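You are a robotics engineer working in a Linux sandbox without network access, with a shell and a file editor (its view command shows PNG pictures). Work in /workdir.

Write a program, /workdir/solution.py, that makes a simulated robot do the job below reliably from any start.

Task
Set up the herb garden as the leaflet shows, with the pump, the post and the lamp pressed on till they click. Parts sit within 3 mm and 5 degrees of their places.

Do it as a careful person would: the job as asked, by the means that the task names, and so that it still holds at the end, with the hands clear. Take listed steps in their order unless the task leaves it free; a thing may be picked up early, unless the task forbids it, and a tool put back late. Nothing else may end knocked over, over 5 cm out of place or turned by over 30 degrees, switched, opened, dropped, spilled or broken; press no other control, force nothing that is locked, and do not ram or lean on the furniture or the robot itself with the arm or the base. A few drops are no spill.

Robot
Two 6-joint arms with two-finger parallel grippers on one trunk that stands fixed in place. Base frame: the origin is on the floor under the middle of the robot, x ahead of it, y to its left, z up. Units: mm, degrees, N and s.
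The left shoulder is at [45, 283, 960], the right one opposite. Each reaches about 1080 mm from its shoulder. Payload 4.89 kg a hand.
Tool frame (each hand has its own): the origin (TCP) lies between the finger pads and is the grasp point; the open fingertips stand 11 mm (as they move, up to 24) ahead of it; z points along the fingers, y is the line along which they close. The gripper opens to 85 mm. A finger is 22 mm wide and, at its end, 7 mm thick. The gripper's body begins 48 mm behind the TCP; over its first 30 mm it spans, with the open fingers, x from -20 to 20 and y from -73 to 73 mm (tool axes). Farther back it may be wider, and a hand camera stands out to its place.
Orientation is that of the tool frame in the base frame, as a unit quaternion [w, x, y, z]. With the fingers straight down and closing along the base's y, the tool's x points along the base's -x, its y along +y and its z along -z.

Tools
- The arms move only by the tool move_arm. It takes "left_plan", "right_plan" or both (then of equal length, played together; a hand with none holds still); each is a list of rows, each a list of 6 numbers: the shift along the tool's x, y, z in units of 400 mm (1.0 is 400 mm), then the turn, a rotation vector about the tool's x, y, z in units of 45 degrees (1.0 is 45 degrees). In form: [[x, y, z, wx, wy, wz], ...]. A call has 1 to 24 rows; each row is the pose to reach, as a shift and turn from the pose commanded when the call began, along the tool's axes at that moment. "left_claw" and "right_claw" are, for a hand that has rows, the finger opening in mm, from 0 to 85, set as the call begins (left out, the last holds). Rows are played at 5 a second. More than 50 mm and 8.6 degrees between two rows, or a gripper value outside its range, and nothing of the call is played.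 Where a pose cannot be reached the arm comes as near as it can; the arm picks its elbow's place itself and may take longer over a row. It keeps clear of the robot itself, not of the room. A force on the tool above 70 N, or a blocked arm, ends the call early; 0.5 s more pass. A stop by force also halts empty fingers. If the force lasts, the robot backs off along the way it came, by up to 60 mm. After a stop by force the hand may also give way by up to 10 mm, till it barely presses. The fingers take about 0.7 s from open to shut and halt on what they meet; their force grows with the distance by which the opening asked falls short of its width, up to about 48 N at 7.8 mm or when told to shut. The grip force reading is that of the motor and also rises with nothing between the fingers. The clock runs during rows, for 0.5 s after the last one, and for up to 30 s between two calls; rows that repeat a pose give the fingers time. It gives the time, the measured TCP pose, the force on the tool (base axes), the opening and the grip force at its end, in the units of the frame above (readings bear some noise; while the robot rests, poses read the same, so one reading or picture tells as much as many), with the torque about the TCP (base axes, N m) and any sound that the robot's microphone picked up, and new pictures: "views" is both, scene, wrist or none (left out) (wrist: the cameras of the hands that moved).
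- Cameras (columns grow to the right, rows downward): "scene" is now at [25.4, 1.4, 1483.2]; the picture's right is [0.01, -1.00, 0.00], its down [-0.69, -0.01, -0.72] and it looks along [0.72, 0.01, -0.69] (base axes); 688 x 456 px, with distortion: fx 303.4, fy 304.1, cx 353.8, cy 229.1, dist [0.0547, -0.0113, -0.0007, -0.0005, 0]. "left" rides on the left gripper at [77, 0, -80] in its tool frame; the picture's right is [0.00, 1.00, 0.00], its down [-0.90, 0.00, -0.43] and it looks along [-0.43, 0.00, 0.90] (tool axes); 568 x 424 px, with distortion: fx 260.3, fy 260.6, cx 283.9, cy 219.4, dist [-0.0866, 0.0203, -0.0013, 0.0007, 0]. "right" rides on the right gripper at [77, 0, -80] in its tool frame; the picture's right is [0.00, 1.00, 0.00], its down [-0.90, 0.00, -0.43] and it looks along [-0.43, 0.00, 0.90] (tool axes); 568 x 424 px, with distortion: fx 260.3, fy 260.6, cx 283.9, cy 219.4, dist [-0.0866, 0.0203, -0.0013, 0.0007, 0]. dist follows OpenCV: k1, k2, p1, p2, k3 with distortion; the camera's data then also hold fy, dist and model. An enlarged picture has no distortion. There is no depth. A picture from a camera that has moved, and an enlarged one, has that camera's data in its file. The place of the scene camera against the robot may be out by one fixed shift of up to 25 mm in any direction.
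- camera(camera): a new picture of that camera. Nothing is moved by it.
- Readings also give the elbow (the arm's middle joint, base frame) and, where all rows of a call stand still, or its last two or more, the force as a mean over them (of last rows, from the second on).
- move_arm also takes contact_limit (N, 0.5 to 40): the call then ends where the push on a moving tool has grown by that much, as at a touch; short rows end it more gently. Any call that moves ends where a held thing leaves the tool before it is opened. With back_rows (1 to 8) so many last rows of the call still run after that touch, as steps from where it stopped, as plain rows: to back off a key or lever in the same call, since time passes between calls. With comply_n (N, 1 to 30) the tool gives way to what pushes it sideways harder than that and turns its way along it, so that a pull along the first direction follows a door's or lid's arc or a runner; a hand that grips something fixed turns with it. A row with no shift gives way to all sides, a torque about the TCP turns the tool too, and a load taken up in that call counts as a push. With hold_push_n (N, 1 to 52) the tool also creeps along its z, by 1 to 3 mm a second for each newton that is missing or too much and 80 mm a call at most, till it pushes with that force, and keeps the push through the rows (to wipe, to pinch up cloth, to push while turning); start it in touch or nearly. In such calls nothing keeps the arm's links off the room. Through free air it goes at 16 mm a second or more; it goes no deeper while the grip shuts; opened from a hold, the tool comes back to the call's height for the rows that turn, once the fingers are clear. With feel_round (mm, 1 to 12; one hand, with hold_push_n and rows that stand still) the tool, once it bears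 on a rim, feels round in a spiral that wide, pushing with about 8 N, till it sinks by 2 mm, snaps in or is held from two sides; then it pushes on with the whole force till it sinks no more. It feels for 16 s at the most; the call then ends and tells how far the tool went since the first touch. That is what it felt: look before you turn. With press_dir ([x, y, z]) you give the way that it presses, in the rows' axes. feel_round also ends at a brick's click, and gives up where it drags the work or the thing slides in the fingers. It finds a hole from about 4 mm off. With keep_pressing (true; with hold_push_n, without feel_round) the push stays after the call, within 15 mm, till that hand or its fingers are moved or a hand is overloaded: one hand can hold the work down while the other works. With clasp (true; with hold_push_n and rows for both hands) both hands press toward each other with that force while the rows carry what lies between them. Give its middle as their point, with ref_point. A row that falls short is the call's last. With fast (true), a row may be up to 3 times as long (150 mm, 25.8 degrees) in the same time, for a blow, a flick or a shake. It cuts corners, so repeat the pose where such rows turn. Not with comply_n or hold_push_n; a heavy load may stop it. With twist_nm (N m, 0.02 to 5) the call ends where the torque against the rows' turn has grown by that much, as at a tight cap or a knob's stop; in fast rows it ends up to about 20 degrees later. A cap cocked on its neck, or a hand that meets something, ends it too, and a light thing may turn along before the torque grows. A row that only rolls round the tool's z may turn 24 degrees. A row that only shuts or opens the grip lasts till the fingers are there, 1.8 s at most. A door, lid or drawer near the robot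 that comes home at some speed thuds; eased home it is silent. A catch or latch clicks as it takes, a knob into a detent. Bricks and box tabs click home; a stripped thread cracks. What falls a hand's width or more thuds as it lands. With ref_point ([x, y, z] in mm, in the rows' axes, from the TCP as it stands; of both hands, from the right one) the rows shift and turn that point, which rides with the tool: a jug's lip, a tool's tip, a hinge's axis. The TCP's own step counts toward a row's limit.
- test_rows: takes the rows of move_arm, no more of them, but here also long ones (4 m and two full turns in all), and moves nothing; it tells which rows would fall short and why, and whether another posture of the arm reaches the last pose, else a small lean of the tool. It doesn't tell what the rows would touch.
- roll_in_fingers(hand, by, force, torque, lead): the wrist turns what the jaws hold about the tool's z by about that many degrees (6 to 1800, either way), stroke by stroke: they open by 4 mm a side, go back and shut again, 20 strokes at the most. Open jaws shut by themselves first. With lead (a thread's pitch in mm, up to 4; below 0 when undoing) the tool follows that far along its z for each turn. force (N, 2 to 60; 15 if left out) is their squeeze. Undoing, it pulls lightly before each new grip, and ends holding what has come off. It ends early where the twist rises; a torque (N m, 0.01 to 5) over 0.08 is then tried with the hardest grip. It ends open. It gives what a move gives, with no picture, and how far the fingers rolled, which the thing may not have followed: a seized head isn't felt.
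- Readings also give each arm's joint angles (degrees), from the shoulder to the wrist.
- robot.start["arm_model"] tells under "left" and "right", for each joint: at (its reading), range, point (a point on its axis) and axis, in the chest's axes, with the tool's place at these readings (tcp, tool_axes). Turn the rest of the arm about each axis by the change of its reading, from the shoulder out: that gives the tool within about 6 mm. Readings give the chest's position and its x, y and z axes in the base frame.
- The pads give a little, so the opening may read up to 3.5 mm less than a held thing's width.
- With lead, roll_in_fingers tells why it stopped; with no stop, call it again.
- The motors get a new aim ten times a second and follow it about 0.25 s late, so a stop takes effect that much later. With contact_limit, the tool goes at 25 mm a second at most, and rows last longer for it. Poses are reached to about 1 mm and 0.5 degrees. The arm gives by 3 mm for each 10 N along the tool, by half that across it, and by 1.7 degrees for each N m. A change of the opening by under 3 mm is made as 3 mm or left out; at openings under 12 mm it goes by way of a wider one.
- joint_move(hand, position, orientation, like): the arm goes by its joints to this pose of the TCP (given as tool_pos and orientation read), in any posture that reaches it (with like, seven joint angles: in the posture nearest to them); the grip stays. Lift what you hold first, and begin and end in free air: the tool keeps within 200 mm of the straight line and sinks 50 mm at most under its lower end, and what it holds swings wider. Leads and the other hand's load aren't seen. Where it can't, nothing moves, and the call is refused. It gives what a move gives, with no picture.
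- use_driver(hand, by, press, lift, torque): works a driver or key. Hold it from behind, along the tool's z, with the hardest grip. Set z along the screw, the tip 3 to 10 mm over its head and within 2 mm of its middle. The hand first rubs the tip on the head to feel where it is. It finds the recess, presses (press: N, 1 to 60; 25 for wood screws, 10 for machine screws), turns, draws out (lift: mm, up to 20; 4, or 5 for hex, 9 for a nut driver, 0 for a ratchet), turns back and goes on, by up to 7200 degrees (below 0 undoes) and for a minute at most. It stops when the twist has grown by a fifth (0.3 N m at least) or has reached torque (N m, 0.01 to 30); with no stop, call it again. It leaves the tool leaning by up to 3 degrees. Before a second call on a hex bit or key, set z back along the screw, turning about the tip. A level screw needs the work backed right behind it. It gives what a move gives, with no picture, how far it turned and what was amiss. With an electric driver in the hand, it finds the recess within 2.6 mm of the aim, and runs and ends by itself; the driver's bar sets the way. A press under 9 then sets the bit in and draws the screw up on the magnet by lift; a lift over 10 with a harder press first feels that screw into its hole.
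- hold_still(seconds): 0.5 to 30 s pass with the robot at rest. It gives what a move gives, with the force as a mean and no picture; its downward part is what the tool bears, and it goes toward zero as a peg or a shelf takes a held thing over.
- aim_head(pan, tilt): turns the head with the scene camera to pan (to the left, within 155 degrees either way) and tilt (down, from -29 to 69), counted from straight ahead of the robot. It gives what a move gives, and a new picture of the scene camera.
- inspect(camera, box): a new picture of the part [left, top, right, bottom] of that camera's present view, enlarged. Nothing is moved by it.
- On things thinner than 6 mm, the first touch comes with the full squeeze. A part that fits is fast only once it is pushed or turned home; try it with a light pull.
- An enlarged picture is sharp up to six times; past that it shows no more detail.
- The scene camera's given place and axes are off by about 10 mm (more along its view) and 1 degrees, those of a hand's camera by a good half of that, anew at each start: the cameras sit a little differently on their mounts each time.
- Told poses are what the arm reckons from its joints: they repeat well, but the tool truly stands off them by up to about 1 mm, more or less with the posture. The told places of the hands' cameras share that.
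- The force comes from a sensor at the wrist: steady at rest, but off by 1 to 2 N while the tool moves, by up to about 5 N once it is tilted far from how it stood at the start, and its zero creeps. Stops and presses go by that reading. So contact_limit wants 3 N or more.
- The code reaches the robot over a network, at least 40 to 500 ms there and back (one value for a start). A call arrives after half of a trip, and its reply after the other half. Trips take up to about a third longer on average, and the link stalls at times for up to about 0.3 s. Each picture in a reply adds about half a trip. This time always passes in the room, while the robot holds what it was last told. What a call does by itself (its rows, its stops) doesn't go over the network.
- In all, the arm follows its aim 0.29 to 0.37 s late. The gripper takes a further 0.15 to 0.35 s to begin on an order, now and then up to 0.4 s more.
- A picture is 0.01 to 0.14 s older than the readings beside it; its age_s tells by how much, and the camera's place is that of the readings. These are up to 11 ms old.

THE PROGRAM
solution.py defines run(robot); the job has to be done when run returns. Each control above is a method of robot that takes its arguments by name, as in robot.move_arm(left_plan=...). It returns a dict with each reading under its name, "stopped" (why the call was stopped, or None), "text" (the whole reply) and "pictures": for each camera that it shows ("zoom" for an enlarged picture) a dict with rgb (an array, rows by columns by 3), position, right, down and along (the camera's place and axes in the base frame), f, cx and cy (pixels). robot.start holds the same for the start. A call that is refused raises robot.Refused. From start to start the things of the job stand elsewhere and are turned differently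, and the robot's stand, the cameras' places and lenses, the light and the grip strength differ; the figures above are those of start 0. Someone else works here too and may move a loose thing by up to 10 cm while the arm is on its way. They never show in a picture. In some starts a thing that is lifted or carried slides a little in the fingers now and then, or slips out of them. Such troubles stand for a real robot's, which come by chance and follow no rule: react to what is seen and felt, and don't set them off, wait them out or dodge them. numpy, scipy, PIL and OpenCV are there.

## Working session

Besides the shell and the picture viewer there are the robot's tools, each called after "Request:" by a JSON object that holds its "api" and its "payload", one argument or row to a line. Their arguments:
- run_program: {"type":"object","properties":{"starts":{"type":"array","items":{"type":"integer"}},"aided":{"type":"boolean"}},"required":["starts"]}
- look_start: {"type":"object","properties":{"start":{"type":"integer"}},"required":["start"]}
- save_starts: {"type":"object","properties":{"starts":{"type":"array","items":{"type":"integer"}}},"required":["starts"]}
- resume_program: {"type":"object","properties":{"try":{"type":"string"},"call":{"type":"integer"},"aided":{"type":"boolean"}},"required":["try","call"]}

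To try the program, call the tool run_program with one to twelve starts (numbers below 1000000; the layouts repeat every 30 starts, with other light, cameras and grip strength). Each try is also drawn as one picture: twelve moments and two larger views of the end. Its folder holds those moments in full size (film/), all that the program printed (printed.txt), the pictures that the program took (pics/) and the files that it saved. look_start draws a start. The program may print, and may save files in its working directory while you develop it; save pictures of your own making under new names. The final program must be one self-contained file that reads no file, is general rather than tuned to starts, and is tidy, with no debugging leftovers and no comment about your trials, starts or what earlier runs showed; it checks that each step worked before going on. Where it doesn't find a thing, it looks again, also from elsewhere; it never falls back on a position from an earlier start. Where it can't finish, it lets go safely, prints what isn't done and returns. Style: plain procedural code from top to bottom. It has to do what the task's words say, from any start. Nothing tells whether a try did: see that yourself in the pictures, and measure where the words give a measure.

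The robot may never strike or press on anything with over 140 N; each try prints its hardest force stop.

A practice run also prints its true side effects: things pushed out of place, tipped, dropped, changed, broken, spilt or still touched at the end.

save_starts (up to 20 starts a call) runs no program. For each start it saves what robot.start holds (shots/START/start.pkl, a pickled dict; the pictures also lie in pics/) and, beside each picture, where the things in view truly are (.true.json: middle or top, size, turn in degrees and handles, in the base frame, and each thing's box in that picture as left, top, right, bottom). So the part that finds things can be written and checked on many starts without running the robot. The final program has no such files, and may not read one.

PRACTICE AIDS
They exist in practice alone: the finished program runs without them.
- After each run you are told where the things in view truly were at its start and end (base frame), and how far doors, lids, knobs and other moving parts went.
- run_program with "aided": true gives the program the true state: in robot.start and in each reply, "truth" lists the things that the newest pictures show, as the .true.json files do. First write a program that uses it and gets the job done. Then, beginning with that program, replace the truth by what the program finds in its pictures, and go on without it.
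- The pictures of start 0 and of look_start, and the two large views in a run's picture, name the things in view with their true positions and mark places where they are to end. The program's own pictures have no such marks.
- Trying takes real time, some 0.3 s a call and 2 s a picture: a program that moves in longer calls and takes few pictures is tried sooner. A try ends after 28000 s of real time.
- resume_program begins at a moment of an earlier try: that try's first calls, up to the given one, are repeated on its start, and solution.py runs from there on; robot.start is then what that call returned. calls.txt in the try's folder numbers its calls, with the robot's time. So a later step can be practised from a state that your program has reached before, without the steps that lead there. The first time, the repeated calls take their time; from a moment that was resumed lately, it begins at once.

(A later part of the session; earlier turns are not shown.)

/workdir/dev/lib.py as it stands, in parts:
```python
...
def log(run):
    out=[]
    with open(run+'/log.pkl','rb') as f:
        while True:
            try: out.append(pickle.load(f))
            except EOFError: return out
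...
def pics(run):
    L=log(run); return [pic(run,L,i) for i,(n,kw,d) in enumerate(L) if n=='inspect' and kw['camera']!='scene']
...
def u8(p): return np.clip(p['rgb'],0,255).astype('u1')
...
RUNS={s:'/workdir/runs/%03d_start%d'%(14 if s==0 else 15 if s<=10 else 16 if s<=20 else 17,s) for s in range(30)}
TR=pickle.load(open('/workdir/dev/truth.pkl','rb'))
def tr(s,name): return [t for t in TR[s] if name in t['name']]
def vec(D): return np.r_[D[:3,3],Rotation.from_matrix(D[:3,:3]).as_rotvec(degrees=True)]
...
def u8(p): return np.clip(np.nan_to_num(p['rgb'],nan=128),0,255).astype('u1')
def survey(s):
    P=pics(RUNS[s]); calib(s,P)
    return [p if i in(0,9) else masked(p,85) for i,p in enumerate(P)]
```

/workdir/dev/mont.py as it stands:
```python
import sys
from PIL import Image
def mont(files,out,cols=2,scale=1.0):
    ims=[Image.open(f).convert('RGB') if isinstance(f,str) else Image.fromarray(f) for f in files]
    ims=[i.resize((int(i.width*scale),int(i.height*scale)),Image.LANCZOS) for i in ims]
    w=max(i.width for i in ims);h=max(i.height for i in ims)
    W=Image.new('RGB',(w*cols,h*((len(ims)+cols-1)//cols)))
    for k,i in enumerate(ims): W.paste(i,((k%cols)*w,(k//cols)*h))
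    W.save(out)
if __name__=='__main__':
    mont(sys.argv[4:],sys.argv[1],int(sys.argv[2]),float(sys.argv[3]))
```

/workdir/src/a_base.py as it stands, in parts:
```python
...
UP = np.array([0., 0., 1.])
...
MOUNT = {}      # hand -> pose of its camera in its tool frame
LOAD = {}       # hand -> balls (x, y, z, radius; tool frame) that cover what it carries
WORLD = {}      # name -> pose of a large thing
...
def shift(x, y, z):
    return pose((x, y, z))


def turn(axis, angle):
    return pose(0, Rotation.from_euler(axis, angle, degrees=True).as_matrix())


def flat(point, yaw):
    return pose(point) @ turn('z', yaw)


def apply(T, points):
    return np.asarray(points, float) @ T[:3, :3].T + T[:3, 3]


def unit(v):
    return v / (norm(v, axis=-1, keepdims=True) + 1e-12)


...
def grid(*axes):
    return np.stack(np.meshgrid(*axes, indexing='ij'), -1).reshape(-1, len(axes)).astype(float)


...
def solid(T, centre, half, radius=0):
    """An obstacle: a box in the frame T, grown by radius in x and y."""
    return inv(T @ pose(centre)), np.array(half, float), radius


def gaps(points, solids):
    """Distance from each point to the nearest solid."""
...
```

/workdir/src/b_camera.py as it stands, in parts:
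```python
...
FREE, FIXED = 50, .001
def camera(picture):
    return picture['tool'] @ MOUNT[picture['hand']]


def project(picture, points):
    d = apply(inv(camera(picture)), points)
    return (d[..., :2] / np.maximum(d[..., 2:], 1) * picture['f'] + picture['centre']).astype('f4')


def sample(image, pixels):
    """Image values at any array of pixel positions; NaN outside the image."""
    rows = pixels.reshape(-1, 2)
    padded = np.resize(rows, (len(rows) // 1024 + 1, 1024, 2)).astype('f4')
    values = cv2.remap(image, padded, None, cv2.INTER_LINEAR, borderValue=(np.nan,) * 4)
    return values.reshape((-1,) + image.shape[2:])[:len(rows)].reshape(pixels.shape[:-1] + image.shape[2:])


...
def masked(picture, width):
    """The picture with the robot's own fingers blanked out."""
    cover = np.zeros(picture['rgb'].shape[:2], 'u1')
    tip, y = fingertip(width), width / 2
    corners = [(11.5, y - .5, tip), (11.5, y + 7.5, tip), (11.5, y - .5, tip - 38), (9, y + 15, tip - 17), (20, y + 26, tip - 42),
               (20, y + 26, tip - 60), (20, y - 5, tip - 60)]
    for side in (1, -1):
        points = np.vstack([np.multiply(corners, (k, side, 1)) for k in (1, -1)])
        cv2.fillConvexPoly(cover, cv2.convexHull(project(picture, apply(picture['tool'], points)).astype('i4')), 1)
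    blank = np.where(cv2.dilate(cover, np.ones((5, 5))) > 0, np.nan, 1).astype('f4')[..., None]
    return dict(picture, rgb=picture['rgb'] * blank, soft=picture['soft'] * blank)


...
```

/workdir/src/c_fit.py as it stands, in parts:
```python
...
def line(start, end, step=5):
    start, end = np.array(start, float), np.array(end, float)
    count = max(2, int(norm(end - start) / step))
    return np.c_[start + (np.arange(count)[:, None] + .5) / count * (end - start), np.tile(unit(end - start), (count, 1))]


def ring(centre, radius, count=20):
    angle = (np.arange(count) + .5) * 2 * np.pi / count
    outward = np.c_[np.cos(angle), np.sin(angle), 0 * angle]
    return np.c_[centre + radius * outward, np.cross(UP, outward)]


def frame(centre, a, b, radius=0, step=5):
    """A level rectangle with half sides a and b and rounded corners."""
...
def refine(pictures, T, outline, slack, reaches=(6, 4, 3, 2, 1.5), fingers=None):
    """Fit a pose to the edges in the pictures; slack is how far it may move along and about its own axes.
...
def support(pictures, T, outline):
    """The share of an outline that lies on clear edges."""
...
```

```bash
cd /workdir; rm -f v/a.png; cat > dev/stats.py <<'E'
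exec(open('/workdir/dev/lib.py').read())
D={}
for s in range(30):
    P=survey(s)
    if s==2: mont([u8(masked(P[0],85)),u8(P[1]),u8(P[6])],'v/b.png',3,1)
    for idx in ((1,2,3,4),(10,11,12)):
        px=np.concatenate([P[i]['rgb'][::4,::4].reshape(-1,3) for i in idx]); px=px[np.isfinite(px).all(1)]
        l=np.log(px+6); m=(l[:,0]-l[:,2]>.2)&(px[:,0]>90)
        top=m&(l.mean(1)>np.percentile(l[m].mean(1),50)); ref=np.median(l[top],0)
        print(np.exp(ref).round().astype(int),end=' ')
        def add(n,pts,idx=idx):
            for i in idx:
                v=sample(P[i]['rgb'],project(P[i],pts)); v=v[np.isfinite(v).all(1)]; D.setdefault(n,[]).append(np.log(v+6)-ref)
        r=np.random.RandomState(s)
        D.setdefault('table',[]).append((l[m]-ref)[r.randint(m.sum(),size=100)])
        for t in TR[s]:
            c=np.array(t['centre']); n=t['name']
            if idx[0]==1:
                if 'basket' in n and not t['tilt']: add(n,c+ring((0,0,28),14.5,6)[:,:3]); add(n,c+r.uniform(-1,1,(3,3))*[6,6,20])
                if 'plug' in n: add(n,c+r.uniform(-1,1,(3,3))*[4,4,20])
                if 'dome' in n: add(n+str(c[2]>760),c+r.uniform(-1,1,(4,3))*[10,10,8])
                if 'stopper' in n: add(n,c+r.uniform(-1,1,(8,3))*[6,6,8])
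                if 'pump' in n: add(n,c+r.uniform(-1,1,(16,3))*[14,14,6])
                if 'post' in n: add(n,c+[0,0,92]+r.uniform(-1,1,(8,3))*[3,3,4]); add('rack',c+[-150,0,-87]+r.uniform(-1,1,(16,3))*[10,120,0])
            else:
                if 'hood' in n: add(n,apply(flat(c,t['yaw']),[0,-30,5]+r.uniform(-1,1,(16,3))*[100,10,0]))
                if 'deck' in n: add(n,apply(flat(c,t['yaw']),[0,50,0]+r.uniform(-1,1,(16,3))*[120,5,0]))
                if 'tank' in n: add(n,apply(flat(c,t['yaw']),[0,-14,45]+r.uniform(-1,1,(16,3))*[120,55,0]),(14,15,16))
pickle.dump(D,open('/tmp/D.pkl','wb'))
ims=[]
for n,v in D.items():
    v=np.concatenate(v); im=np.full((300,600,3),255,'u1')
    for k,(b,lo,hi) in enumerate(((v[:,1]-(v[:,0]+v[:,2])/2,-1,2),(v.mean(1),-2.5,.5))):
        X=lambda a:((a+2)*60+k*300); Y=lambda b:(299-(b-lo)*100)
        for a in np.arange(-2,3,.5): cv2.line(im,(int(X(a)),0),(int(X(a)),300),(255,0,0) if a==0 else (150,150,255) if a%1==0 else (225,225,225))
        for a in np.arange(lo,hi,.5): cv2.line(im,(k*300,int(Y(a))),(k*300+300,int(Y(a))),(255,0,0) if a==0 else (150,150,255) if a%1==0 else (225,225,225))
        im[np.clip(Y(b),0,299).astype(int),np.clip(X(v[:,2]-v[:,0]),0,599).astype(int)]=0
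    cv2.putText(im,n,(5,15),0,.5,(0,120,0)); ims.append(im)
mont(ims,'v/a.png',3,1)
E
python3 dev/stats.py
```

```text
[187 161 122] [244 209 163] [176 148 107] [204 169 123] [171 145 107] [208 177 136] [187 165 126] [213 178 135] [180 154 116] [200 185 148] [172 147 106] [229 190 141] [187 159 117] [220 181 132] [166 142 105] [216 176 133] [196 171 130] [225 189 139] [195 165 124] [237 195 149] [179 153 114] [214 175 132] [177 154 118] [213 185 138] [153 127  91] [204 183 139] [179 151 111] [214 180 132] [188 153 108] [224 185 137] [190 161 118] [214 184 135] [193 158 113] [228 192 140] [173 148 106] [224 189 141] [172 146 110] [238 196 149] [170 148 110] [207 178 136] [168 143 103] [226 188 139] [180 148 111] [260 220 169] [194 164 120] [219 186 137] [182 155 113] [216 178 140] [180 152 113] [210 181 138] [184 155 110] [241 203 149] [164 140 101] [200 173 133] [175 148 106] [218 183 134] [210 178 131] [226 188 135] [179 157 115] [213 180 133] 
```

View /workdir/v/a.png

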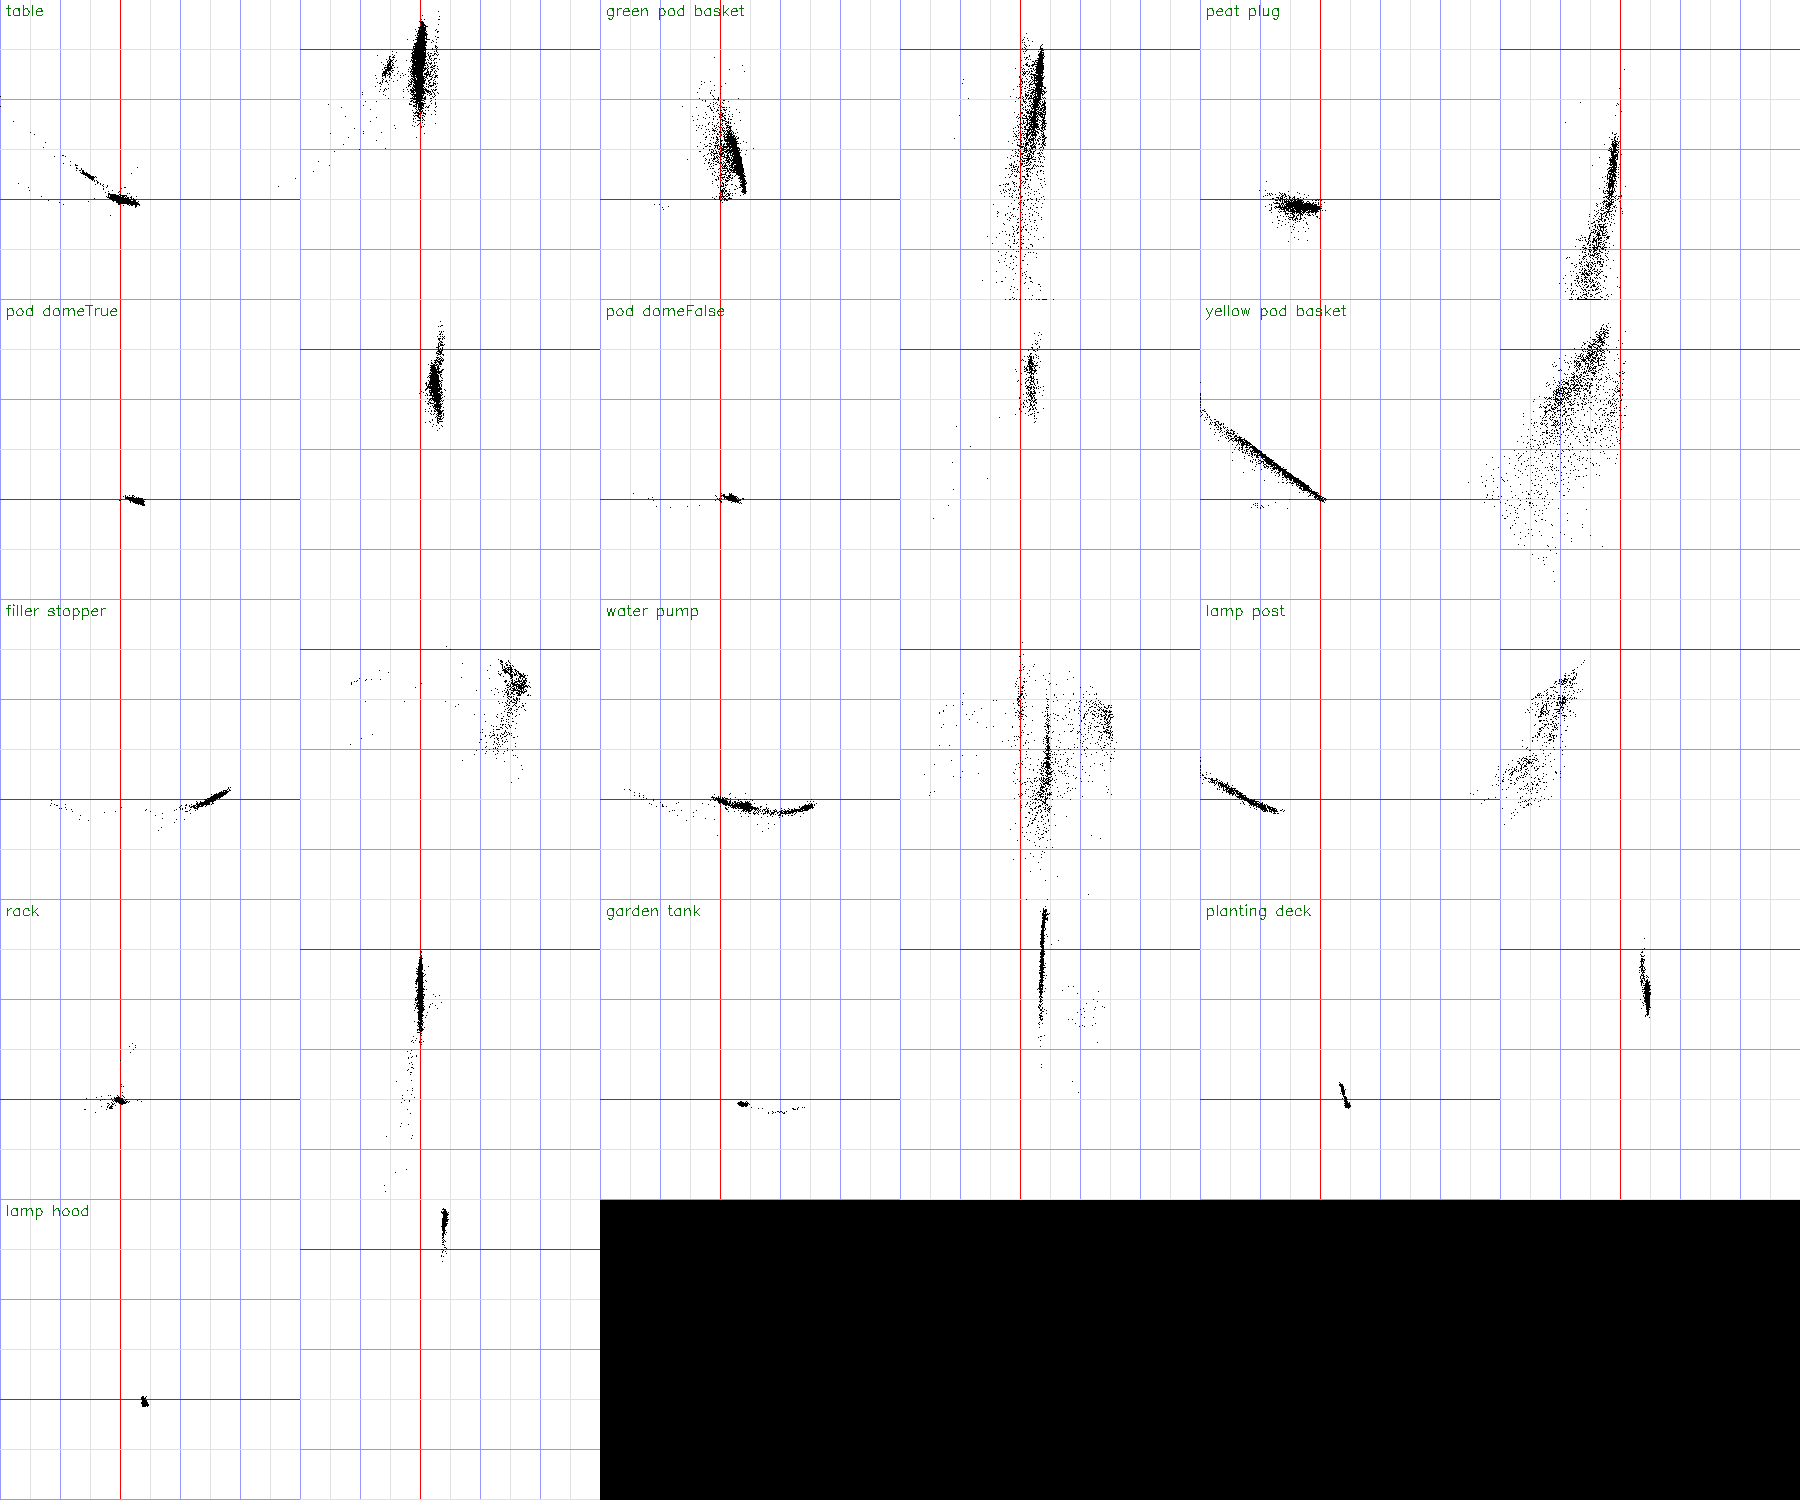

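View /workdir/v/b.png

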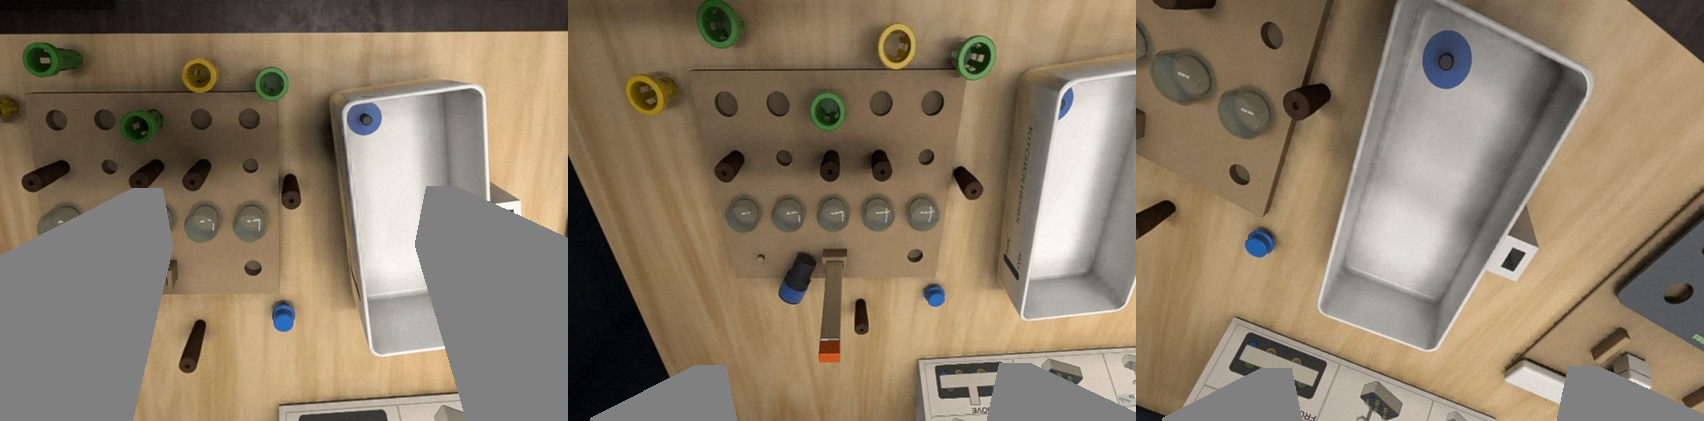

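```bash
cd /workdir; python3 - <<'E'
exec(open('/workdir/dev/lib.py').read())
for s in (0,2,4,7,12,13,21,25):
    P=pics(RUNS[s]); o=[]
    for p in P:
        px=p['rgb'][::4,::4].reshape(-1,3); l=np.log(px+6); m=(l[:,0]-l[:,2]>.27)&(px[:,0]>90)
        top=m&(l.mean(1)>np.percentile(l[m].mean(1),50)); v=np.median(l[top],0); o.append([v[2]-v[0],v[1]-(v[0]+v[2])/2,v.mean()-5])
    print(s); print((np.array(o).T*100).round().astype(int))
E
```

```text
0
[[-40 -43 -43 -40 -44 -43 -39 -38 -41 -38 -40 -41 -41 -43 -39 -40 -40]
 [  4   6   6   6   6   6   5   4   5   5   4   5   5   5   5   5   5]
 [  9   4   5  -2   8  20  27  33  15  21  29  35  30  21  11  17  26]]
2
[[-45 -47 -47 -46 -47 -46 -42 -43 -44 -44 -41 -42 -43 -45 -42 -43 -43]
 [  7   6   7   6   7   6   5   5   6   5   4   5   5   6   5   5   5]
 [ 14 -10  -8  -5  -4  10   4  23  19  16  14  14  14  10   0  16  20]]
4
[[-44 -44 -46 -43 -44 -46 -43 -42 -43 -33 -32 -32 -32 -34 -31 -31 -31]
 [  6   6   7   6   6   7   6   5   6   8   7   8   8   8   8   8   8]
 [  4  -6  -5   5   3  12   7  10  11  19  20  10  16  12  12  21  12]]
7
[[-43 -46 -45 -45 -45 -44 -42 -43 -42 -49 -48 -49 -50 -52 -49 -51 -50]
 [  6   7   8   8   8   7   6   7   6   4   4   4   4   4   4   4   4]
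 [ -1 -13 -10 -15   0   5  19  19  19   8  13  13  16   3  10   1  16]]
12
[[-50 -53 -53 -50 -52 -52 -49 -50 -50 -39 -38 -39 -40 -40 -38 -40 -38]
 [  7   7   6   6   6   7   6   6   6   7   7   8   8   8   8   8   8]
 [-10 -24 -21 -14 -20 -13   2   4   7   7  22   7  16   7  21  15  11]]
13
[[-50 -49 -49 -49 -50 -52 -48 -49 -51 -51 -48 -50 -49 -51 -47 -51 -48]
 [  7   7   8   7   7   8   6   7   7   7   7   7   6   7   6   7   6]
 [  6  -8  -7  -3   4   5   4  10  11  11  15  15  14  10   3   8  20]]
21
[[-46 -50 -49 -47 -49 -48 -45 -47 -48 -46 -42 -44 -44 -48 -45 -46 -45]
 [  4   5   5   4   5   4   3   4   4   4   5   5   5   4   3   4   4]
 [ 14   4 -14   8  -2  28  16  17  17  22  36  36  35  17  16  31  23]]
25
[[-49 -51 -52 -50 -51 -50 -49 -49 -45 -48 -47 -49 -49 -51 -49 -48 -49]
 [  8   8   9   8   9   8   8   8   7   7   6   7   7   7   7   6   7]
 [  8  -1  -2  -1  -1  10  25  15  20  19  27  28  26  23  19  15  13]]
```

```bash
cd /workdir; ls runs; for r in 011 012; do grep -n "inspect\|camera" runs/${r}_start0/calls.txt | cut -c1-110 | head -30; done; rm -f v/a.png; python3 - <<'E'
import glob,sys; sys.path.insert(0,'dev')
from mont import mont
f=sorted(glob.glob('runs/011_start0/p*_zoom.png'))[-6:]+sorted(glob.glob('runs/012_start0/p*_zoom.png'))[-6:]; print(f)
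mont(f,'v/a.png',4,.75)
E
```

```text
003_start0
004_start0
005_start14
005_start20
005_start6
006_start0
007_start0
008_start0
008_start1
008_start12
008_start23
008_start3
008_start8
009_start0
010_start0
011_start0
012_start0
013_start10
013_start20
014_start0
015_start1
015_start10
015_start2
015_start3
015_start4
015_start5
015_start6
015_start7
015_start8
015_start9
016_start11
016_start12
016_start13
016_start14
016_start15
016_start16
016_start17
016_start18
016_start19
016_start20
017_start21
017_start22
017_start23
017_start24
017_start25
017_start26
017_start27
017_start28
017_start29
5:5 10.0 s inspect
11:11 22.2 s inspect
13:13 25.0 s inspect
15:15 27.2 s inspect
17:17 30.4 s inspect
19:19 35.4 s inspect
22:22 40.0 s inspect
24:24 43.0 s inspect
31:31 54.3 s inspect
34:34 59.7 s inspect
42:42 75.1 s inspect
43:43 75.2 s inspect
45:45 78.1 s camera
52:52 91.2 s inspect
55:55 98.0 s inspect
56:56 98.1 s inspect
62:62 110.1 s inspect
64:64 112.8 s inspect
65:65 112.9 s inspect
67:67 115.7 s inspect
69:69 118.7 s inspect
76:76 129.8 s inspect
79:79 132.7 s inspect
89:89 149.7 s inspect
92:92 155.5 s inspect
94:94 158.9 s inspect
100:100 170.1 s inspect
102:102 172.8 s inspect
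103:103 172.9 s inspect
105:105 176.9 s inspect
5:5 10.0 s inspect
11:11 22.2 s inspect
13:13 25.0 s inspect
15:15 27.2 s inspect
17:17 30.4 s inspect
19:19 35.4 s inspect
22:22 40.0 s inspect
24:24 43.0 s inspect
31:31 54.3 s inspect
34:34 59.7 s inspect
42:42 75.1 s inspect
43:43 75.2 s inspect
45:45 78.1 s camera
52:52 91.2 s inspect
55:55 98.0 s inspect
56:56 98.1 s inspect
62:62 109.8 s inspect
64:64 112.6 s inspect
65:65 112.7 s inspect
67:67 115.5 s inspect
69:69 118.5 s inspect
76:76 129.6 s inspect
79:79 132.7 s inspect
89:89 149.7 s inspect
92:92 155.5 s inspect
94:94 158.9 s inspect
100:100 169.9 s inspect
102:102 172.7 s inspect
103:103 172.8 s inspect
105:105 176.7 s inspect
['runs/011_start0/p058_zoom.png', 'runs/011_start0/p059_zoom.png', 'runs/011_start0/p061_zoom.png', 'runs/011_start0/p062_zoom.png', 'runs/011_start0/p066_zoom.png', 'runs/011_start0/p067_zoom.png', 'runs/012_start0/p026_zoom.png', 'runs/012_start0/p027_zoom.png', 'runs/012_start0/p029_zoom.png', 'runs/012_start0/p030_zoom.png', 'runs/012_start0/p032_zoom.png', 'runs/012_start0/p033_zoom.png']
```

View /workdir/v/a.png

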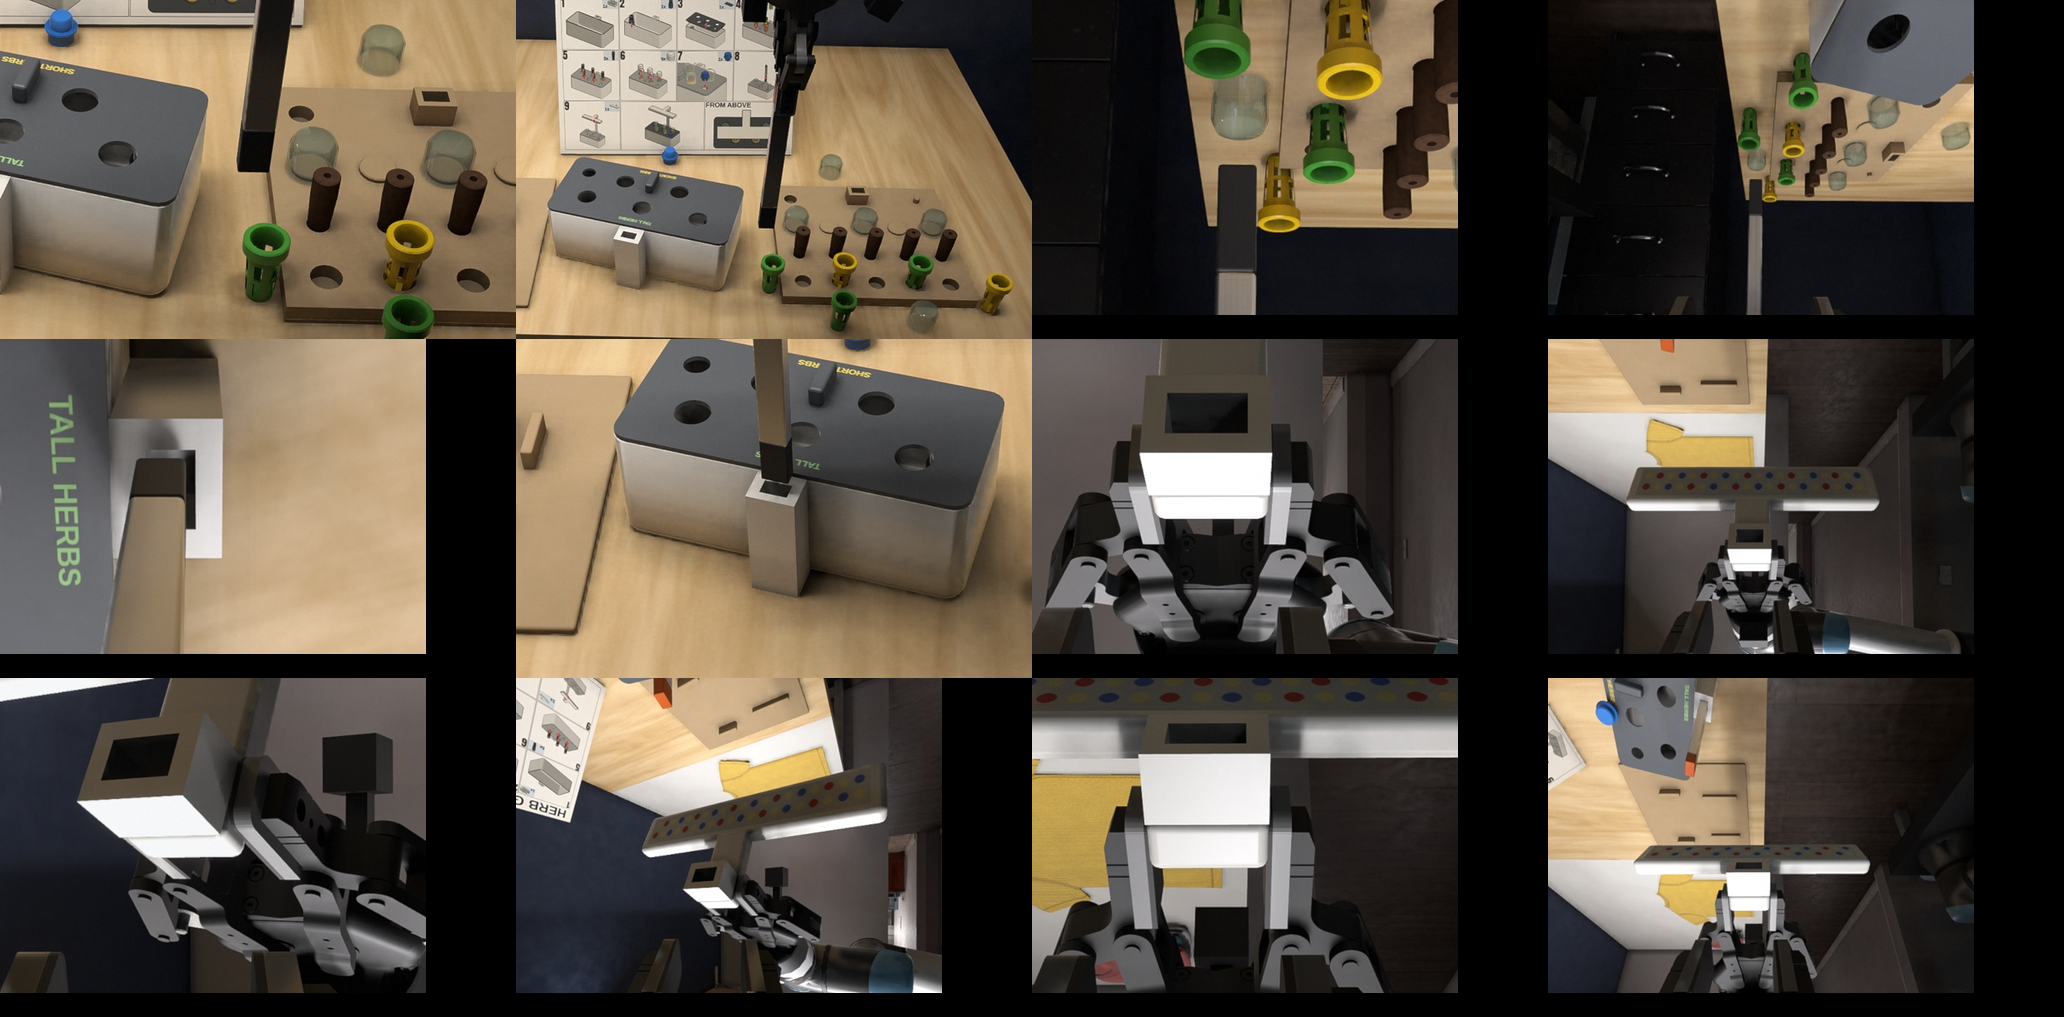

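```bash
cd /workdir; python3 - <<'E'
s=open('src/b_camera.py').read()
old=s[s.index('    corners = [(11.5'):s.index('    for side in (1, -1):\n        points = np.vstack([np.multiply')]
s=s.replace(old,'''    corners = [(11, y, tip - 3), (7, y, tip - 1), (11, y + 7, tip - 3), (11, y, tip - 38), (8, y + 14, tip - 21),
               (14, y + 20, tip - 45), (18, y + 24, tip - 60), (14, y, tip - 60)]
''')
open('src/b_camera.py','w').write(s)
E
cat > src/d_things.py <<'E'

# ---------------------------------------------------------------- the things
# Tank, deck and lamp share their axes when assembled: x along the tank, y toward the socket.
# Their origins lie in the middle of the rim, of the plate's top and of the lamp bar's top.
# A round part and the post have their origin in the middle of the foot.

RIM, RACK_TOP, DECK_ON_CARD = 824., 748., 753.6
SOCKET = np.array([0., 80., 0.])
HOLES = [(-85, 24), (0, 24), (85, 24), (-42.5, -26), (42.5, -26)]
FILL_HOLE = (103, -30)
BASKET = [(9.7, 0), (13.5, 48), (17, 48), (17, 57.5)]
PROFILE = {'green': BASKET, 'yellow': BASKET,
           'plug': [(8, 0), (10.3, 42), (10.3, 64)],
           'dome': [(20, 0), (19.6, 23), (18.6, 27.5), (16.7, 31), (13, 33.5), (8, 35)],
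           'cap': [(9.3, 0), (10, 12), (15, 12), (15, 14), (12.5, 14.5), (12.5, 27.5)],
           'pump': [(17, 0), (17, 39.5), (14, 41), (14, 67.5)]}
MARKS = {'green': [(12, 58)], 'yellow': [(12, 58)], 'plug': [], 'dome': [(18.6, 0)], 'cap': [], 'pump': [(17, 27)]}
BLOCKS = {'lamp': [((0, 0, -8), (119.5, 24.5, 7.5)), ((0, 58, -8.5), (15.6, 33.5, 7)), ((0, 80, -26), (16, 12, 10))],
          'post': [((0, 0, 190), (10, 6, 10)), ((0, 0, 105), (10, 6, 75)), ((0, 0, 15), (10, 6, 15))]}
LEAFLET = shift(0, 0, 3) @ turn('y', -62)
FLAT = {'tank': np.vstack([frame((0, 0, 0), 135, 65, 15), frame((0, 0, 0), 132, 62, 12), frame(SOCKET, 10.2, 6.2, 0, 2),
                           line((-18, 93, 0), (18, 93, 0), 3)] + [line((x, 68, 0), (x, 93, 0), 3) for x in (-18, 18)]),
        'deck': np.vstack([frame((0, 0, 0), 135, 65, 15, 8), ring(FILL_HOLE + (0,), 10.2)] + [ring(h + (0,), 13.75) for h in HOLES]),
        'rack': np.vstack([frame((0, 0, 0), 140, 125, 0, 8), ring((-108, 90, 0), 10.3, 12)]
                          + [ring((x, y, 0), r, 8) for x in range(-108, 109, 54) for y, r in ((-95, 12), (-40, 9))])}


def size_of(kind):
    """Largest radius and height of a round part."""
    return np.max(PROFILE[kind], 0)


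def middle_of(kind, T):
    return apply(T, (0, 0, size_of(kind)[1] / 2 if kind in PROFILE else 0))


def sight_lines(rows, eye):
    return rows[:, None, :3] + unit(eye - rows[:, :3])[:, None] * np.r_[1, 2:70:2.][:, None]


def round_outline(kind, eye):
    """The edges of a round part that show from an eye in its own frame."""
    radii, heights = np.transpose(PROFILE[kind])
    corners = np.vstack([(0, 0), PROFILE[kind], (0, heights[-1])])
    normals = unit(np.diff(corners, axis=0))[:, ::-1] * [1, -1]
    across = ring(0, 1, 28)[:, :3] @ eye
    facing = normals[:, :1] * (across - corners[:-1, :1]) + normals[:, 1:] * (eye[2] - corners[:-1, 1:]) > 0
    rows = [ring((0, 0, z), r, 28) for r, z in MARKS[kind]]
    for k, (r, z) in enumerate(PROFILE[kind]):
        sharp = normals[k, 0] * normals[k + 1, 1] - normals[k, 1] * normals[k + 1, 0] > .9
        rows.append(ring((0, 0, z), r, 28)[(facing[k] != facing[k + 1]) | (sharp & facing[k])])
        cosine = (r - normals[k + 1, 1] * (eye[2] - z) / max(normals[k + 1, 0], 1e-6)) / (norm(eye[:2]) + 1e-6)
        if abs(cosine) < 1 and k + 1 < len(radii) and heights[k + 1] > z + 2:
            for angle in np.arctan2(eye[1], eye[0]) + np.arccos(cosine) * np.array([1, -1]):
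                ends = [(a * np.cos(angle), a * np.sin(angle), b) for a, b in corners[k + 1:k + 3]]
                rows.append(line(*ends, 3))
    rows = np.vstack(rows)
    rays = sight_lines(rows, eye)
    return rows[(norm(rays[..., :2], axis=2) > np.interp(rays[..., 2], heights, radii, 0, 0) - .3).all(1)]


def block_outline(kind, eye):
    """The edges of a thing made of boxes that show from an eye in its own frame."""
    rows = []
    for centre, half in BLOCKS[kind]:
        for axis in range(3):
            for signs in grid((-1, 1), (-1, 1)):
                rows.append(line(*(centre + np.insert(signs, axis, end) * half for end in (-1, 1)), 4))
    rows = np.vstack(rows)
    solids = [solid(np.eye(4), *block) for block in BLOCKS[kind]]
    return rows[gaps(sight_lines(rows, eye), solids).min(1) > -.1]


def outline_of(kind):
    if kind in FLAT:
        return lambda eye: FLAT[kind]
    return lambda eye: (round_outline if kind in PROFILE else block_outline)(kind, eye)
E
cat > src/e_find.py <<'E'

# ---------------------------------------------------------------- finding things

def ramp(values, low, high):
    return np.clip((values - low) / (high - low), 0, 1)


def learn_colours(pictures):
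    """Take the bare table's colour as the reference for a camera."""
    logs = np.log(np.concatenate([p['rgb'][::4, ::4].reshape(-1, 3) for p in pictures]) + 6)
    logs = logs[logs[:, 0] - logs[:, 2] > .2]
    wood = np.median(logs[logs.mean(1) > np.median(logs.mean(1))], 0)
    WOOD[pictures[0]['hand']] = wood - wood.mean()


def likeness(picture, kind):
    """For each pixel, from 0 to 1, how well its colour suits a kind of thing."""
    r, g, b = np.moveaxis(np.log(cv2.GaussianBlur(picture['rgb'], (0, 0), 1) + 6) - WOOD[picture['hand']], 2, 0)
    blue, green, light = b - r, g - (r + b) / 2, (r + g + b) / 3
    light = light - np.nanpercentile(light[::4, ::4], 75)
    pale = ramp(blue, .06, .14) * ramp(blue, .65, .5) * ramp(green, .16, .08)
    return {'green': ramp(green, .07, .18) * ramp(green + .45 * blue, .1, .2),
            'yellow': ramp(blue, -.15, -.4) * ramp(green + .25 * blue, -.04, .04) * ramp(green + .45 * blue, .2, .1),
            'plug': ramp(light, -.75, -1.1) * ramp(blue, .05, -.05) * ramp(green, .1, .03),
            'dome': pale * ramp(light, -1.2, -.8),
            'cap': ramp(blue, .7, 1.1),
            'pump': np.maximum(ramp(blue, .6, .9), ramp(blue, .1, .25) * ramp(light, -.5, -.8)) * ramp(green, .1, .03),
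            'post': ramp(blue, -.4, -.7) * ramp(green + .25 * blue, -.05, -.15),
            'lamp': pale * ramp(light, -.3, -.05),
            'leaflet': ramp(blue, .1, .2) * ramp(light, -1.1, -.7)}[kind].astype('f4')


def scan(layer, template, attitudes, low, high, cell):
    """Slide a template over an area in each attitude. Returns the locally best poses and their scores, best first.

    layer(points) rates a level grid of points; template(attitude) gives points and their weights.
    """
    templates = [template(A) for A in attitudes]
    edge = int(max(np.abs(points[:, :2]).max() for points, _ in templates) / cell) + 2
    nx, ny = ((np.array(high) - low) / cell).astype(int) + 1
    floor = grid(np.arange(-edge, nx + edge), np.arange(-edge, ny + edge), [0]).reshape(nx + 2 * edge, -1, 3) * cell + [*low, 0]
    layers, best, which = {}, np.full((nx, ny), -9.), np.zeros((nx, ny), int)
    for k, (points, weights) in enumerate(templates):
        total = 0
        for (i, j, z), weight in zip(np.round(points / [cell, cell, 4]).astype(int) + [edge, edge, 0], weights.tolist()):
            if z not in layers:
                layers[z] = layer(floor + 4 * z * UP)
            total = total + weight * layers[z][i:i + nx, j:j + ny]
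        which[total.real > best] = k
        best = np.maximum(best, total.real)
    peaks = np.argwhere(best == ndimage.maximum_filter(best, int(24 / cell) | 1))
    peaks = sorted(peaks.tolist(), key=lambda p: -best[p[0], p[1]])[:30]
    return [(shift(low[0] + i * cell, low[1] + j * cell, 0) @ attitudes[which[i, j]], best[i, j]) for i, j in peaks]


def votes(pictures, kind):
    """A layer function: how well the pictures agree that points have the colour of a kind."""
    maps = [likeness(p, kind) for p in pictures]

    def layer(points):
        values = np.array([sample(m, project(p, points)) for p, m in zip(pictures, maps)])
        return ((np.nansum(values, 0) / np.maximum(np.isfinite(values).sum(0), min(len(maps), 1.5))) ** 2).astype('f4')
    return layer


def region(inside, outside):
    weights = np.r_[np.full(len(inside), 1 / len(inside)), np.full(len(outside), -1 / len(outside))]
    return lambda A: (apply(A, np.vstack([inside[:, :3], outside[:, :3]])), weights)


def find_flat(pictures, kind, level, low, high):
    """The pose of the tank, the deck or the rack, from the directions of edges in the plane of its top."""
    def layer(points):
        total = 0
        for p in pictures:
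            view = cv2.GaussianBlur(sample(p['soft'], project(p, points)), (0, 0), .6)
            slope = np.nan_to_num(np.gradient(view, axis=0) + 1j * np.gradient(view, axis=1))
            double = (slope ** 2).sum(2)
            total = total + double / (np.abs(double) + .04)
        return ndimage.gaussian_filter(total / len(pictures), .7).astype('c8')

    def template(A):
        rows = FLAT[kind][::2]
        tangents = rows[:, 3:] @ A[:3, :3].T
        return apply(A, rows[:, :3]), -(tangents[:, 0] - 1j * tangents[:, 1]) ** 2 / len(rows)

    found = scan(layer, template, [flat(level * UP, yaw) for yaw in range(0, 360, 3)], low, high, 3)
    fits = [refine(pictures, T, outline_of(kind), (FREE, FREE, 2, 1, 1, FREE)) for T, _ in found[:3] for T in (T, T @ turn('z', 180))]
    scores = [support(pictures, T, outline_of(kind)) for T in fits]
    return fits[np.argmax(scores)], max(scores)
E
sed -i "s/^LOAD = {} /WOOD = {}       # hand -> the table's colour in its camera\nLOAD = {} /" src/a_base.py
cat > dev/t1.py <<'E'
exec(open('/workdir/dev/lib.py').read())
for s in map(int,sys.argv[1:]):
    P=survey(s); R=P[1:6]; L=P[10:14]; learn_colours(R); learn_colours(L); t0=time.time()
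    T,a=find_flat(R+L,'tank',RIM,(620,-150),(1020,250)); t=tr(s,'tank')[0]; e1=vec(inv(flat([*t['centre'][:2],RIM],t['yaw'])@shift(0,-14,0))@T)
    T,b=find_flat(L,'deck',DECK_ON_CARD,(600,150),(950,560)); t=tr(s,'deck')[0]; e2=vec(inv(flat([*t['centre'][:2],DECK_ON_CARD],t['yaw']))@T)
    T,c=find_flat(R,'rack',RACK_TOP,(650,-430),(950,-130))
    print(s,'%.2f'%a,e1.round(1),'%.2f'%b,e2.round(1),'%.2f'%c,vec(T).round(1),'%.0fs'%(time.time()-t0),flush=True)
E
export OMP_NUM_THREADS=1; (python3 dev/t1.py $(seq 0 14) > /tmp/o1 & python3 dev/t1.py $(seq 15 29) > /tmp/o2; wait); cat /tmp/o1 /tmp/o2
```

```text
0 0.74 [-0.7  0.5 -1.1 -0.2 -0.  -0.6] 0.90 [ 0.4 -0.1  0.2  0.   0.1  0.7] 0.71 [ 768.8 -281.6  748.1   -0.3    0.1  -90.1] 1s
1 0.74 [-0.1 -0.6  0.4 -0.5  0.1 -0.3] 0.91 [ 0.5  0.4  0.4 -0.  -0.  -0.7] 0.71 [ 769.4 -282.1  748.5   -0.     0.1  -90. ] 1s
2 0.71 [-1.  -0.3  0.6 -0.2  0.  -0.4] 0.91 [-0.5  0.9  0.2  0.1  0.1  0.3] 0.75 [ 770.3 -280.8  748.8    0.2    0.   -89.8] 1s
3 0.59 [-1.5 -0.3  1.  -0.2 -0.8 -0.6] 0.92 [-0.6 -0.6  0.4  0.1  0.1  0.5] 0.57 [ 770.7 -231.3  748.8   -0.2   -0.3  -91.8] 1s
4 0.77 [ 0.8  0.2 -0.6  0.1  0.2 -0.3] 0.89 [-1.3  0.2  0.3  0.2 -0.1 -0.5] 0.72 [ 769.4 -330.4  747.3   -0.2    0.2  -89.9] 1s
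5 0.70 [-1.2 -1.  -0.2  0.9  0.1 -0. ] 0.96 [ 0.5 -1.   0.8 -0.1 -0.1 -0.5] 0.74 [ 767.1 -280.6  748.4   -0.2    0.1  -90.1] 1s
6 0.82 [-1.7 -0.2 -0.2 -0.3 -0.1  0.5] 0.91 [ 0.6 -0.3 -0.7  0.   0.   0.3] 0.78 [ 770.1 -279.1  747.8   -0.     0.   -90.1] 1s
7 0.69 [ 1.2  1.2 -1.4  1.   0.2 -0.9] 0.96 [-0.9 -0.   0.3 -0.1  0.1 -0.4] 0.65 [ 769.7 -230.5  748.6   -0.2    0.2  -90.8] 1s
8 0.68 [-0.5  0.1 -0.8  0.9 -0.3 -0.1] 0.90 [-1.   0.   0.8  0.2  0.1 -0.9] 0.66 [ 819.  -329.6  746.7    0.1   -0.3  -90.1] 1s
9 0.67 [ 1.6 -0.9  0.6  1.1 -0.4  0.4] 0.76 [-1.   1.3  4.2 -0.6  0.1 -2.1] 0.78 [ 769.4 -279.7  749.     0.1    0.1  -90.2] 1s
10 0.73 [ 0.2 -0.2  1.1  0.3 -0.3 -0.2] 0.94 [ 0.2 -0.4  0.8  0.1  0.   0.2] 0.64 [ 821.5 -229.   748.8   -0.1    0.1  -89.6] 1s
11 0.68 [ 0.3  1.2 -0.4  0.6  0.5  0.5] 0.96 [ 0.6 -2.4  0.5 -0.2  0.  -0.3] 0.69 [ 768.6 -281.4  749.1   -0.2    0.1  -90.3] 1s
12 0.72 [-0.3  0.1  0.8  0.5  0.  -0.4] 0.94 [-0.5 -0.4  0.6  0.1  0.   0.5] 0.67 [ 818.7 -228.6  748.2    0.1   -0.1  -89.8] 1s
13 0.79 [ 0.  -1.2  0.9  0.6 -0.2  0.3] 0.94 [ 1.6  0.8  0.5  0.1 -0.1  0.7] 0.76 [ 771.1 -330.9  748.8   -0.1   -0.1  -90.1] 1s
14 0.75 [-0.1 -1.7  1.1  0.  -0.  -0.3] 0.94 [-0.3 -1.   0.8 -0.   0.1  0.1] 0.78 [ 820.  -278.8  747.     0.2   -0.2  -90.1] 1s
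15 0.70 [ 1.3  1.5 -0.9  0.5  0.2 -0.3] 0.92 [ 0.4 -0.2 -0.1  0.2  0.1  0.3] 0.71 [ 820.8 -230.2  747.3   -0.    -0.   -90.2] 1s
16 0.71 [-0.8 -2.4  0.4  0.2  0.1  0.2] 0.93 [-0.3 -1.2  1.2  0.3  0.2 -0.7] 0.78 [ 819.2 -230.4  747.8    0.2   -0.1  -89.9] 1s
17 0.66 [ 3.8  1.6  0.2  1.   0.8 -0.2] 0.93 [ 0.2  0.2  1.3 -0.  -0.1  0.4] 0.70 [ 767.6 -280.5  749.1   -0.2    0.   -89.7] 1s
18 0.74 [ 0.1 -0.4 -0.9  0.6  0.3 -0.2] 0.93 [ 0.6 -0.9  0.1  0.   0.   0.5] 0.68 [ 770.2 -231.4  748.2   -0.1    0.3  -90.4] 1s
19 0.64 [-0.9 -1.4  1.2  0.7 -0.4 -0.1] 0.84 [ 0.9  1.8  3.4 -0.7 -0.6 -0.1] 0.72 [ 788.4 -230.3  747.1   -0.2    0.1  -90.2] 1s
20 0.62 [-1.2 -0.5  1.9  0.3 -0.6 -0.5] 0.89 [-0.8 -0.7  0.3  0.   0.2  0.3] 0.58 [ 769.9 -278.1  749.4   -0.4    0.4  -90.3] 1s
21 0.52 [ 0.2  4.4 -2.6 -0.4  0.1  0.4] 0.83 [ 0.9 -2.1  0.1 -0.1  0.   0.8] 0.57 [ 819.7 -231.4  748.3   -0.3   -0.3  -91.8] 1s
22 0.64 [ 2.7  0.3 -0.6  1.3  1.2 -0.4] 0.95 [ 0.2 -0.6  0.2  0.2  0.1 -0.3] 0.69 [ 770.8 -330.6  747.7   -0.    -0.1  -89.1] 1s
23 0.71 [ 0.2 -2.9  0.8  0.2 -0.1 -0.3] 0.90 [-1.3 -0.2 -0.2 -0.1  0.2 -0.7] 0.75 [ 819.1 -229.   749.     0.2   -0.1  -90.4] 1s
24 0.78 [ 1.4  0.  -0.6  0.5 -0.2  0.2] 0.91 [ 0.1 -1.3  0.8  0.1  0.1  0.5] 0.76 [ 819.7 -282.   748.7   -0.    -0.1  -90.3] 1s
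25 0.75 [ 0.4 -0.3 -0.8  0.3  0.3  0.1] 0.93 [-0.8 -0.8  0.5 -0.1  0.2  0.4] 0.75 [ 768.2 -230.1  747.2   -0.1    0.1  -89.9] 1s
26 0.69 [ 2.  -0.3 -0.3  0.8  0.5 -0.4] 0.92 [-0.2 -0.7  0.6 -0.2  0.  -0.3] 0.73 [ 767.3 -230.3  748.6   -0.1    0.2  -89.7] 1s
27 0.72 [-3.8 -1.4  2.2  0.2 -0.4  0. ] 0.94 [ 0.   0.3  1.1 -0.  -0.1 -0.4] 0.70 [ 770.5 -278.3  749.2    0.3   -0.   -90.6] 1s
28 0.74 [ 2.2  0.4 -0.5  0.3 -0.1 -0.4] 0.91 [ 0.4 -0.9  1.6  0.  -0.1 -0.5] 0.68 [ 820.1 -333.2  748.3    0.1   -0.2  -90. ] 1s
29 0.73 [ 1.3 -1.4 -0.1  0.6 -0.6 -0.1] 0.88 [-0.9 -1.3 -0.6 -0.1  0.1 -0.3] 0.81 [ 768.  -229.8  748.     0.     0.2  -78.1] 1s
```

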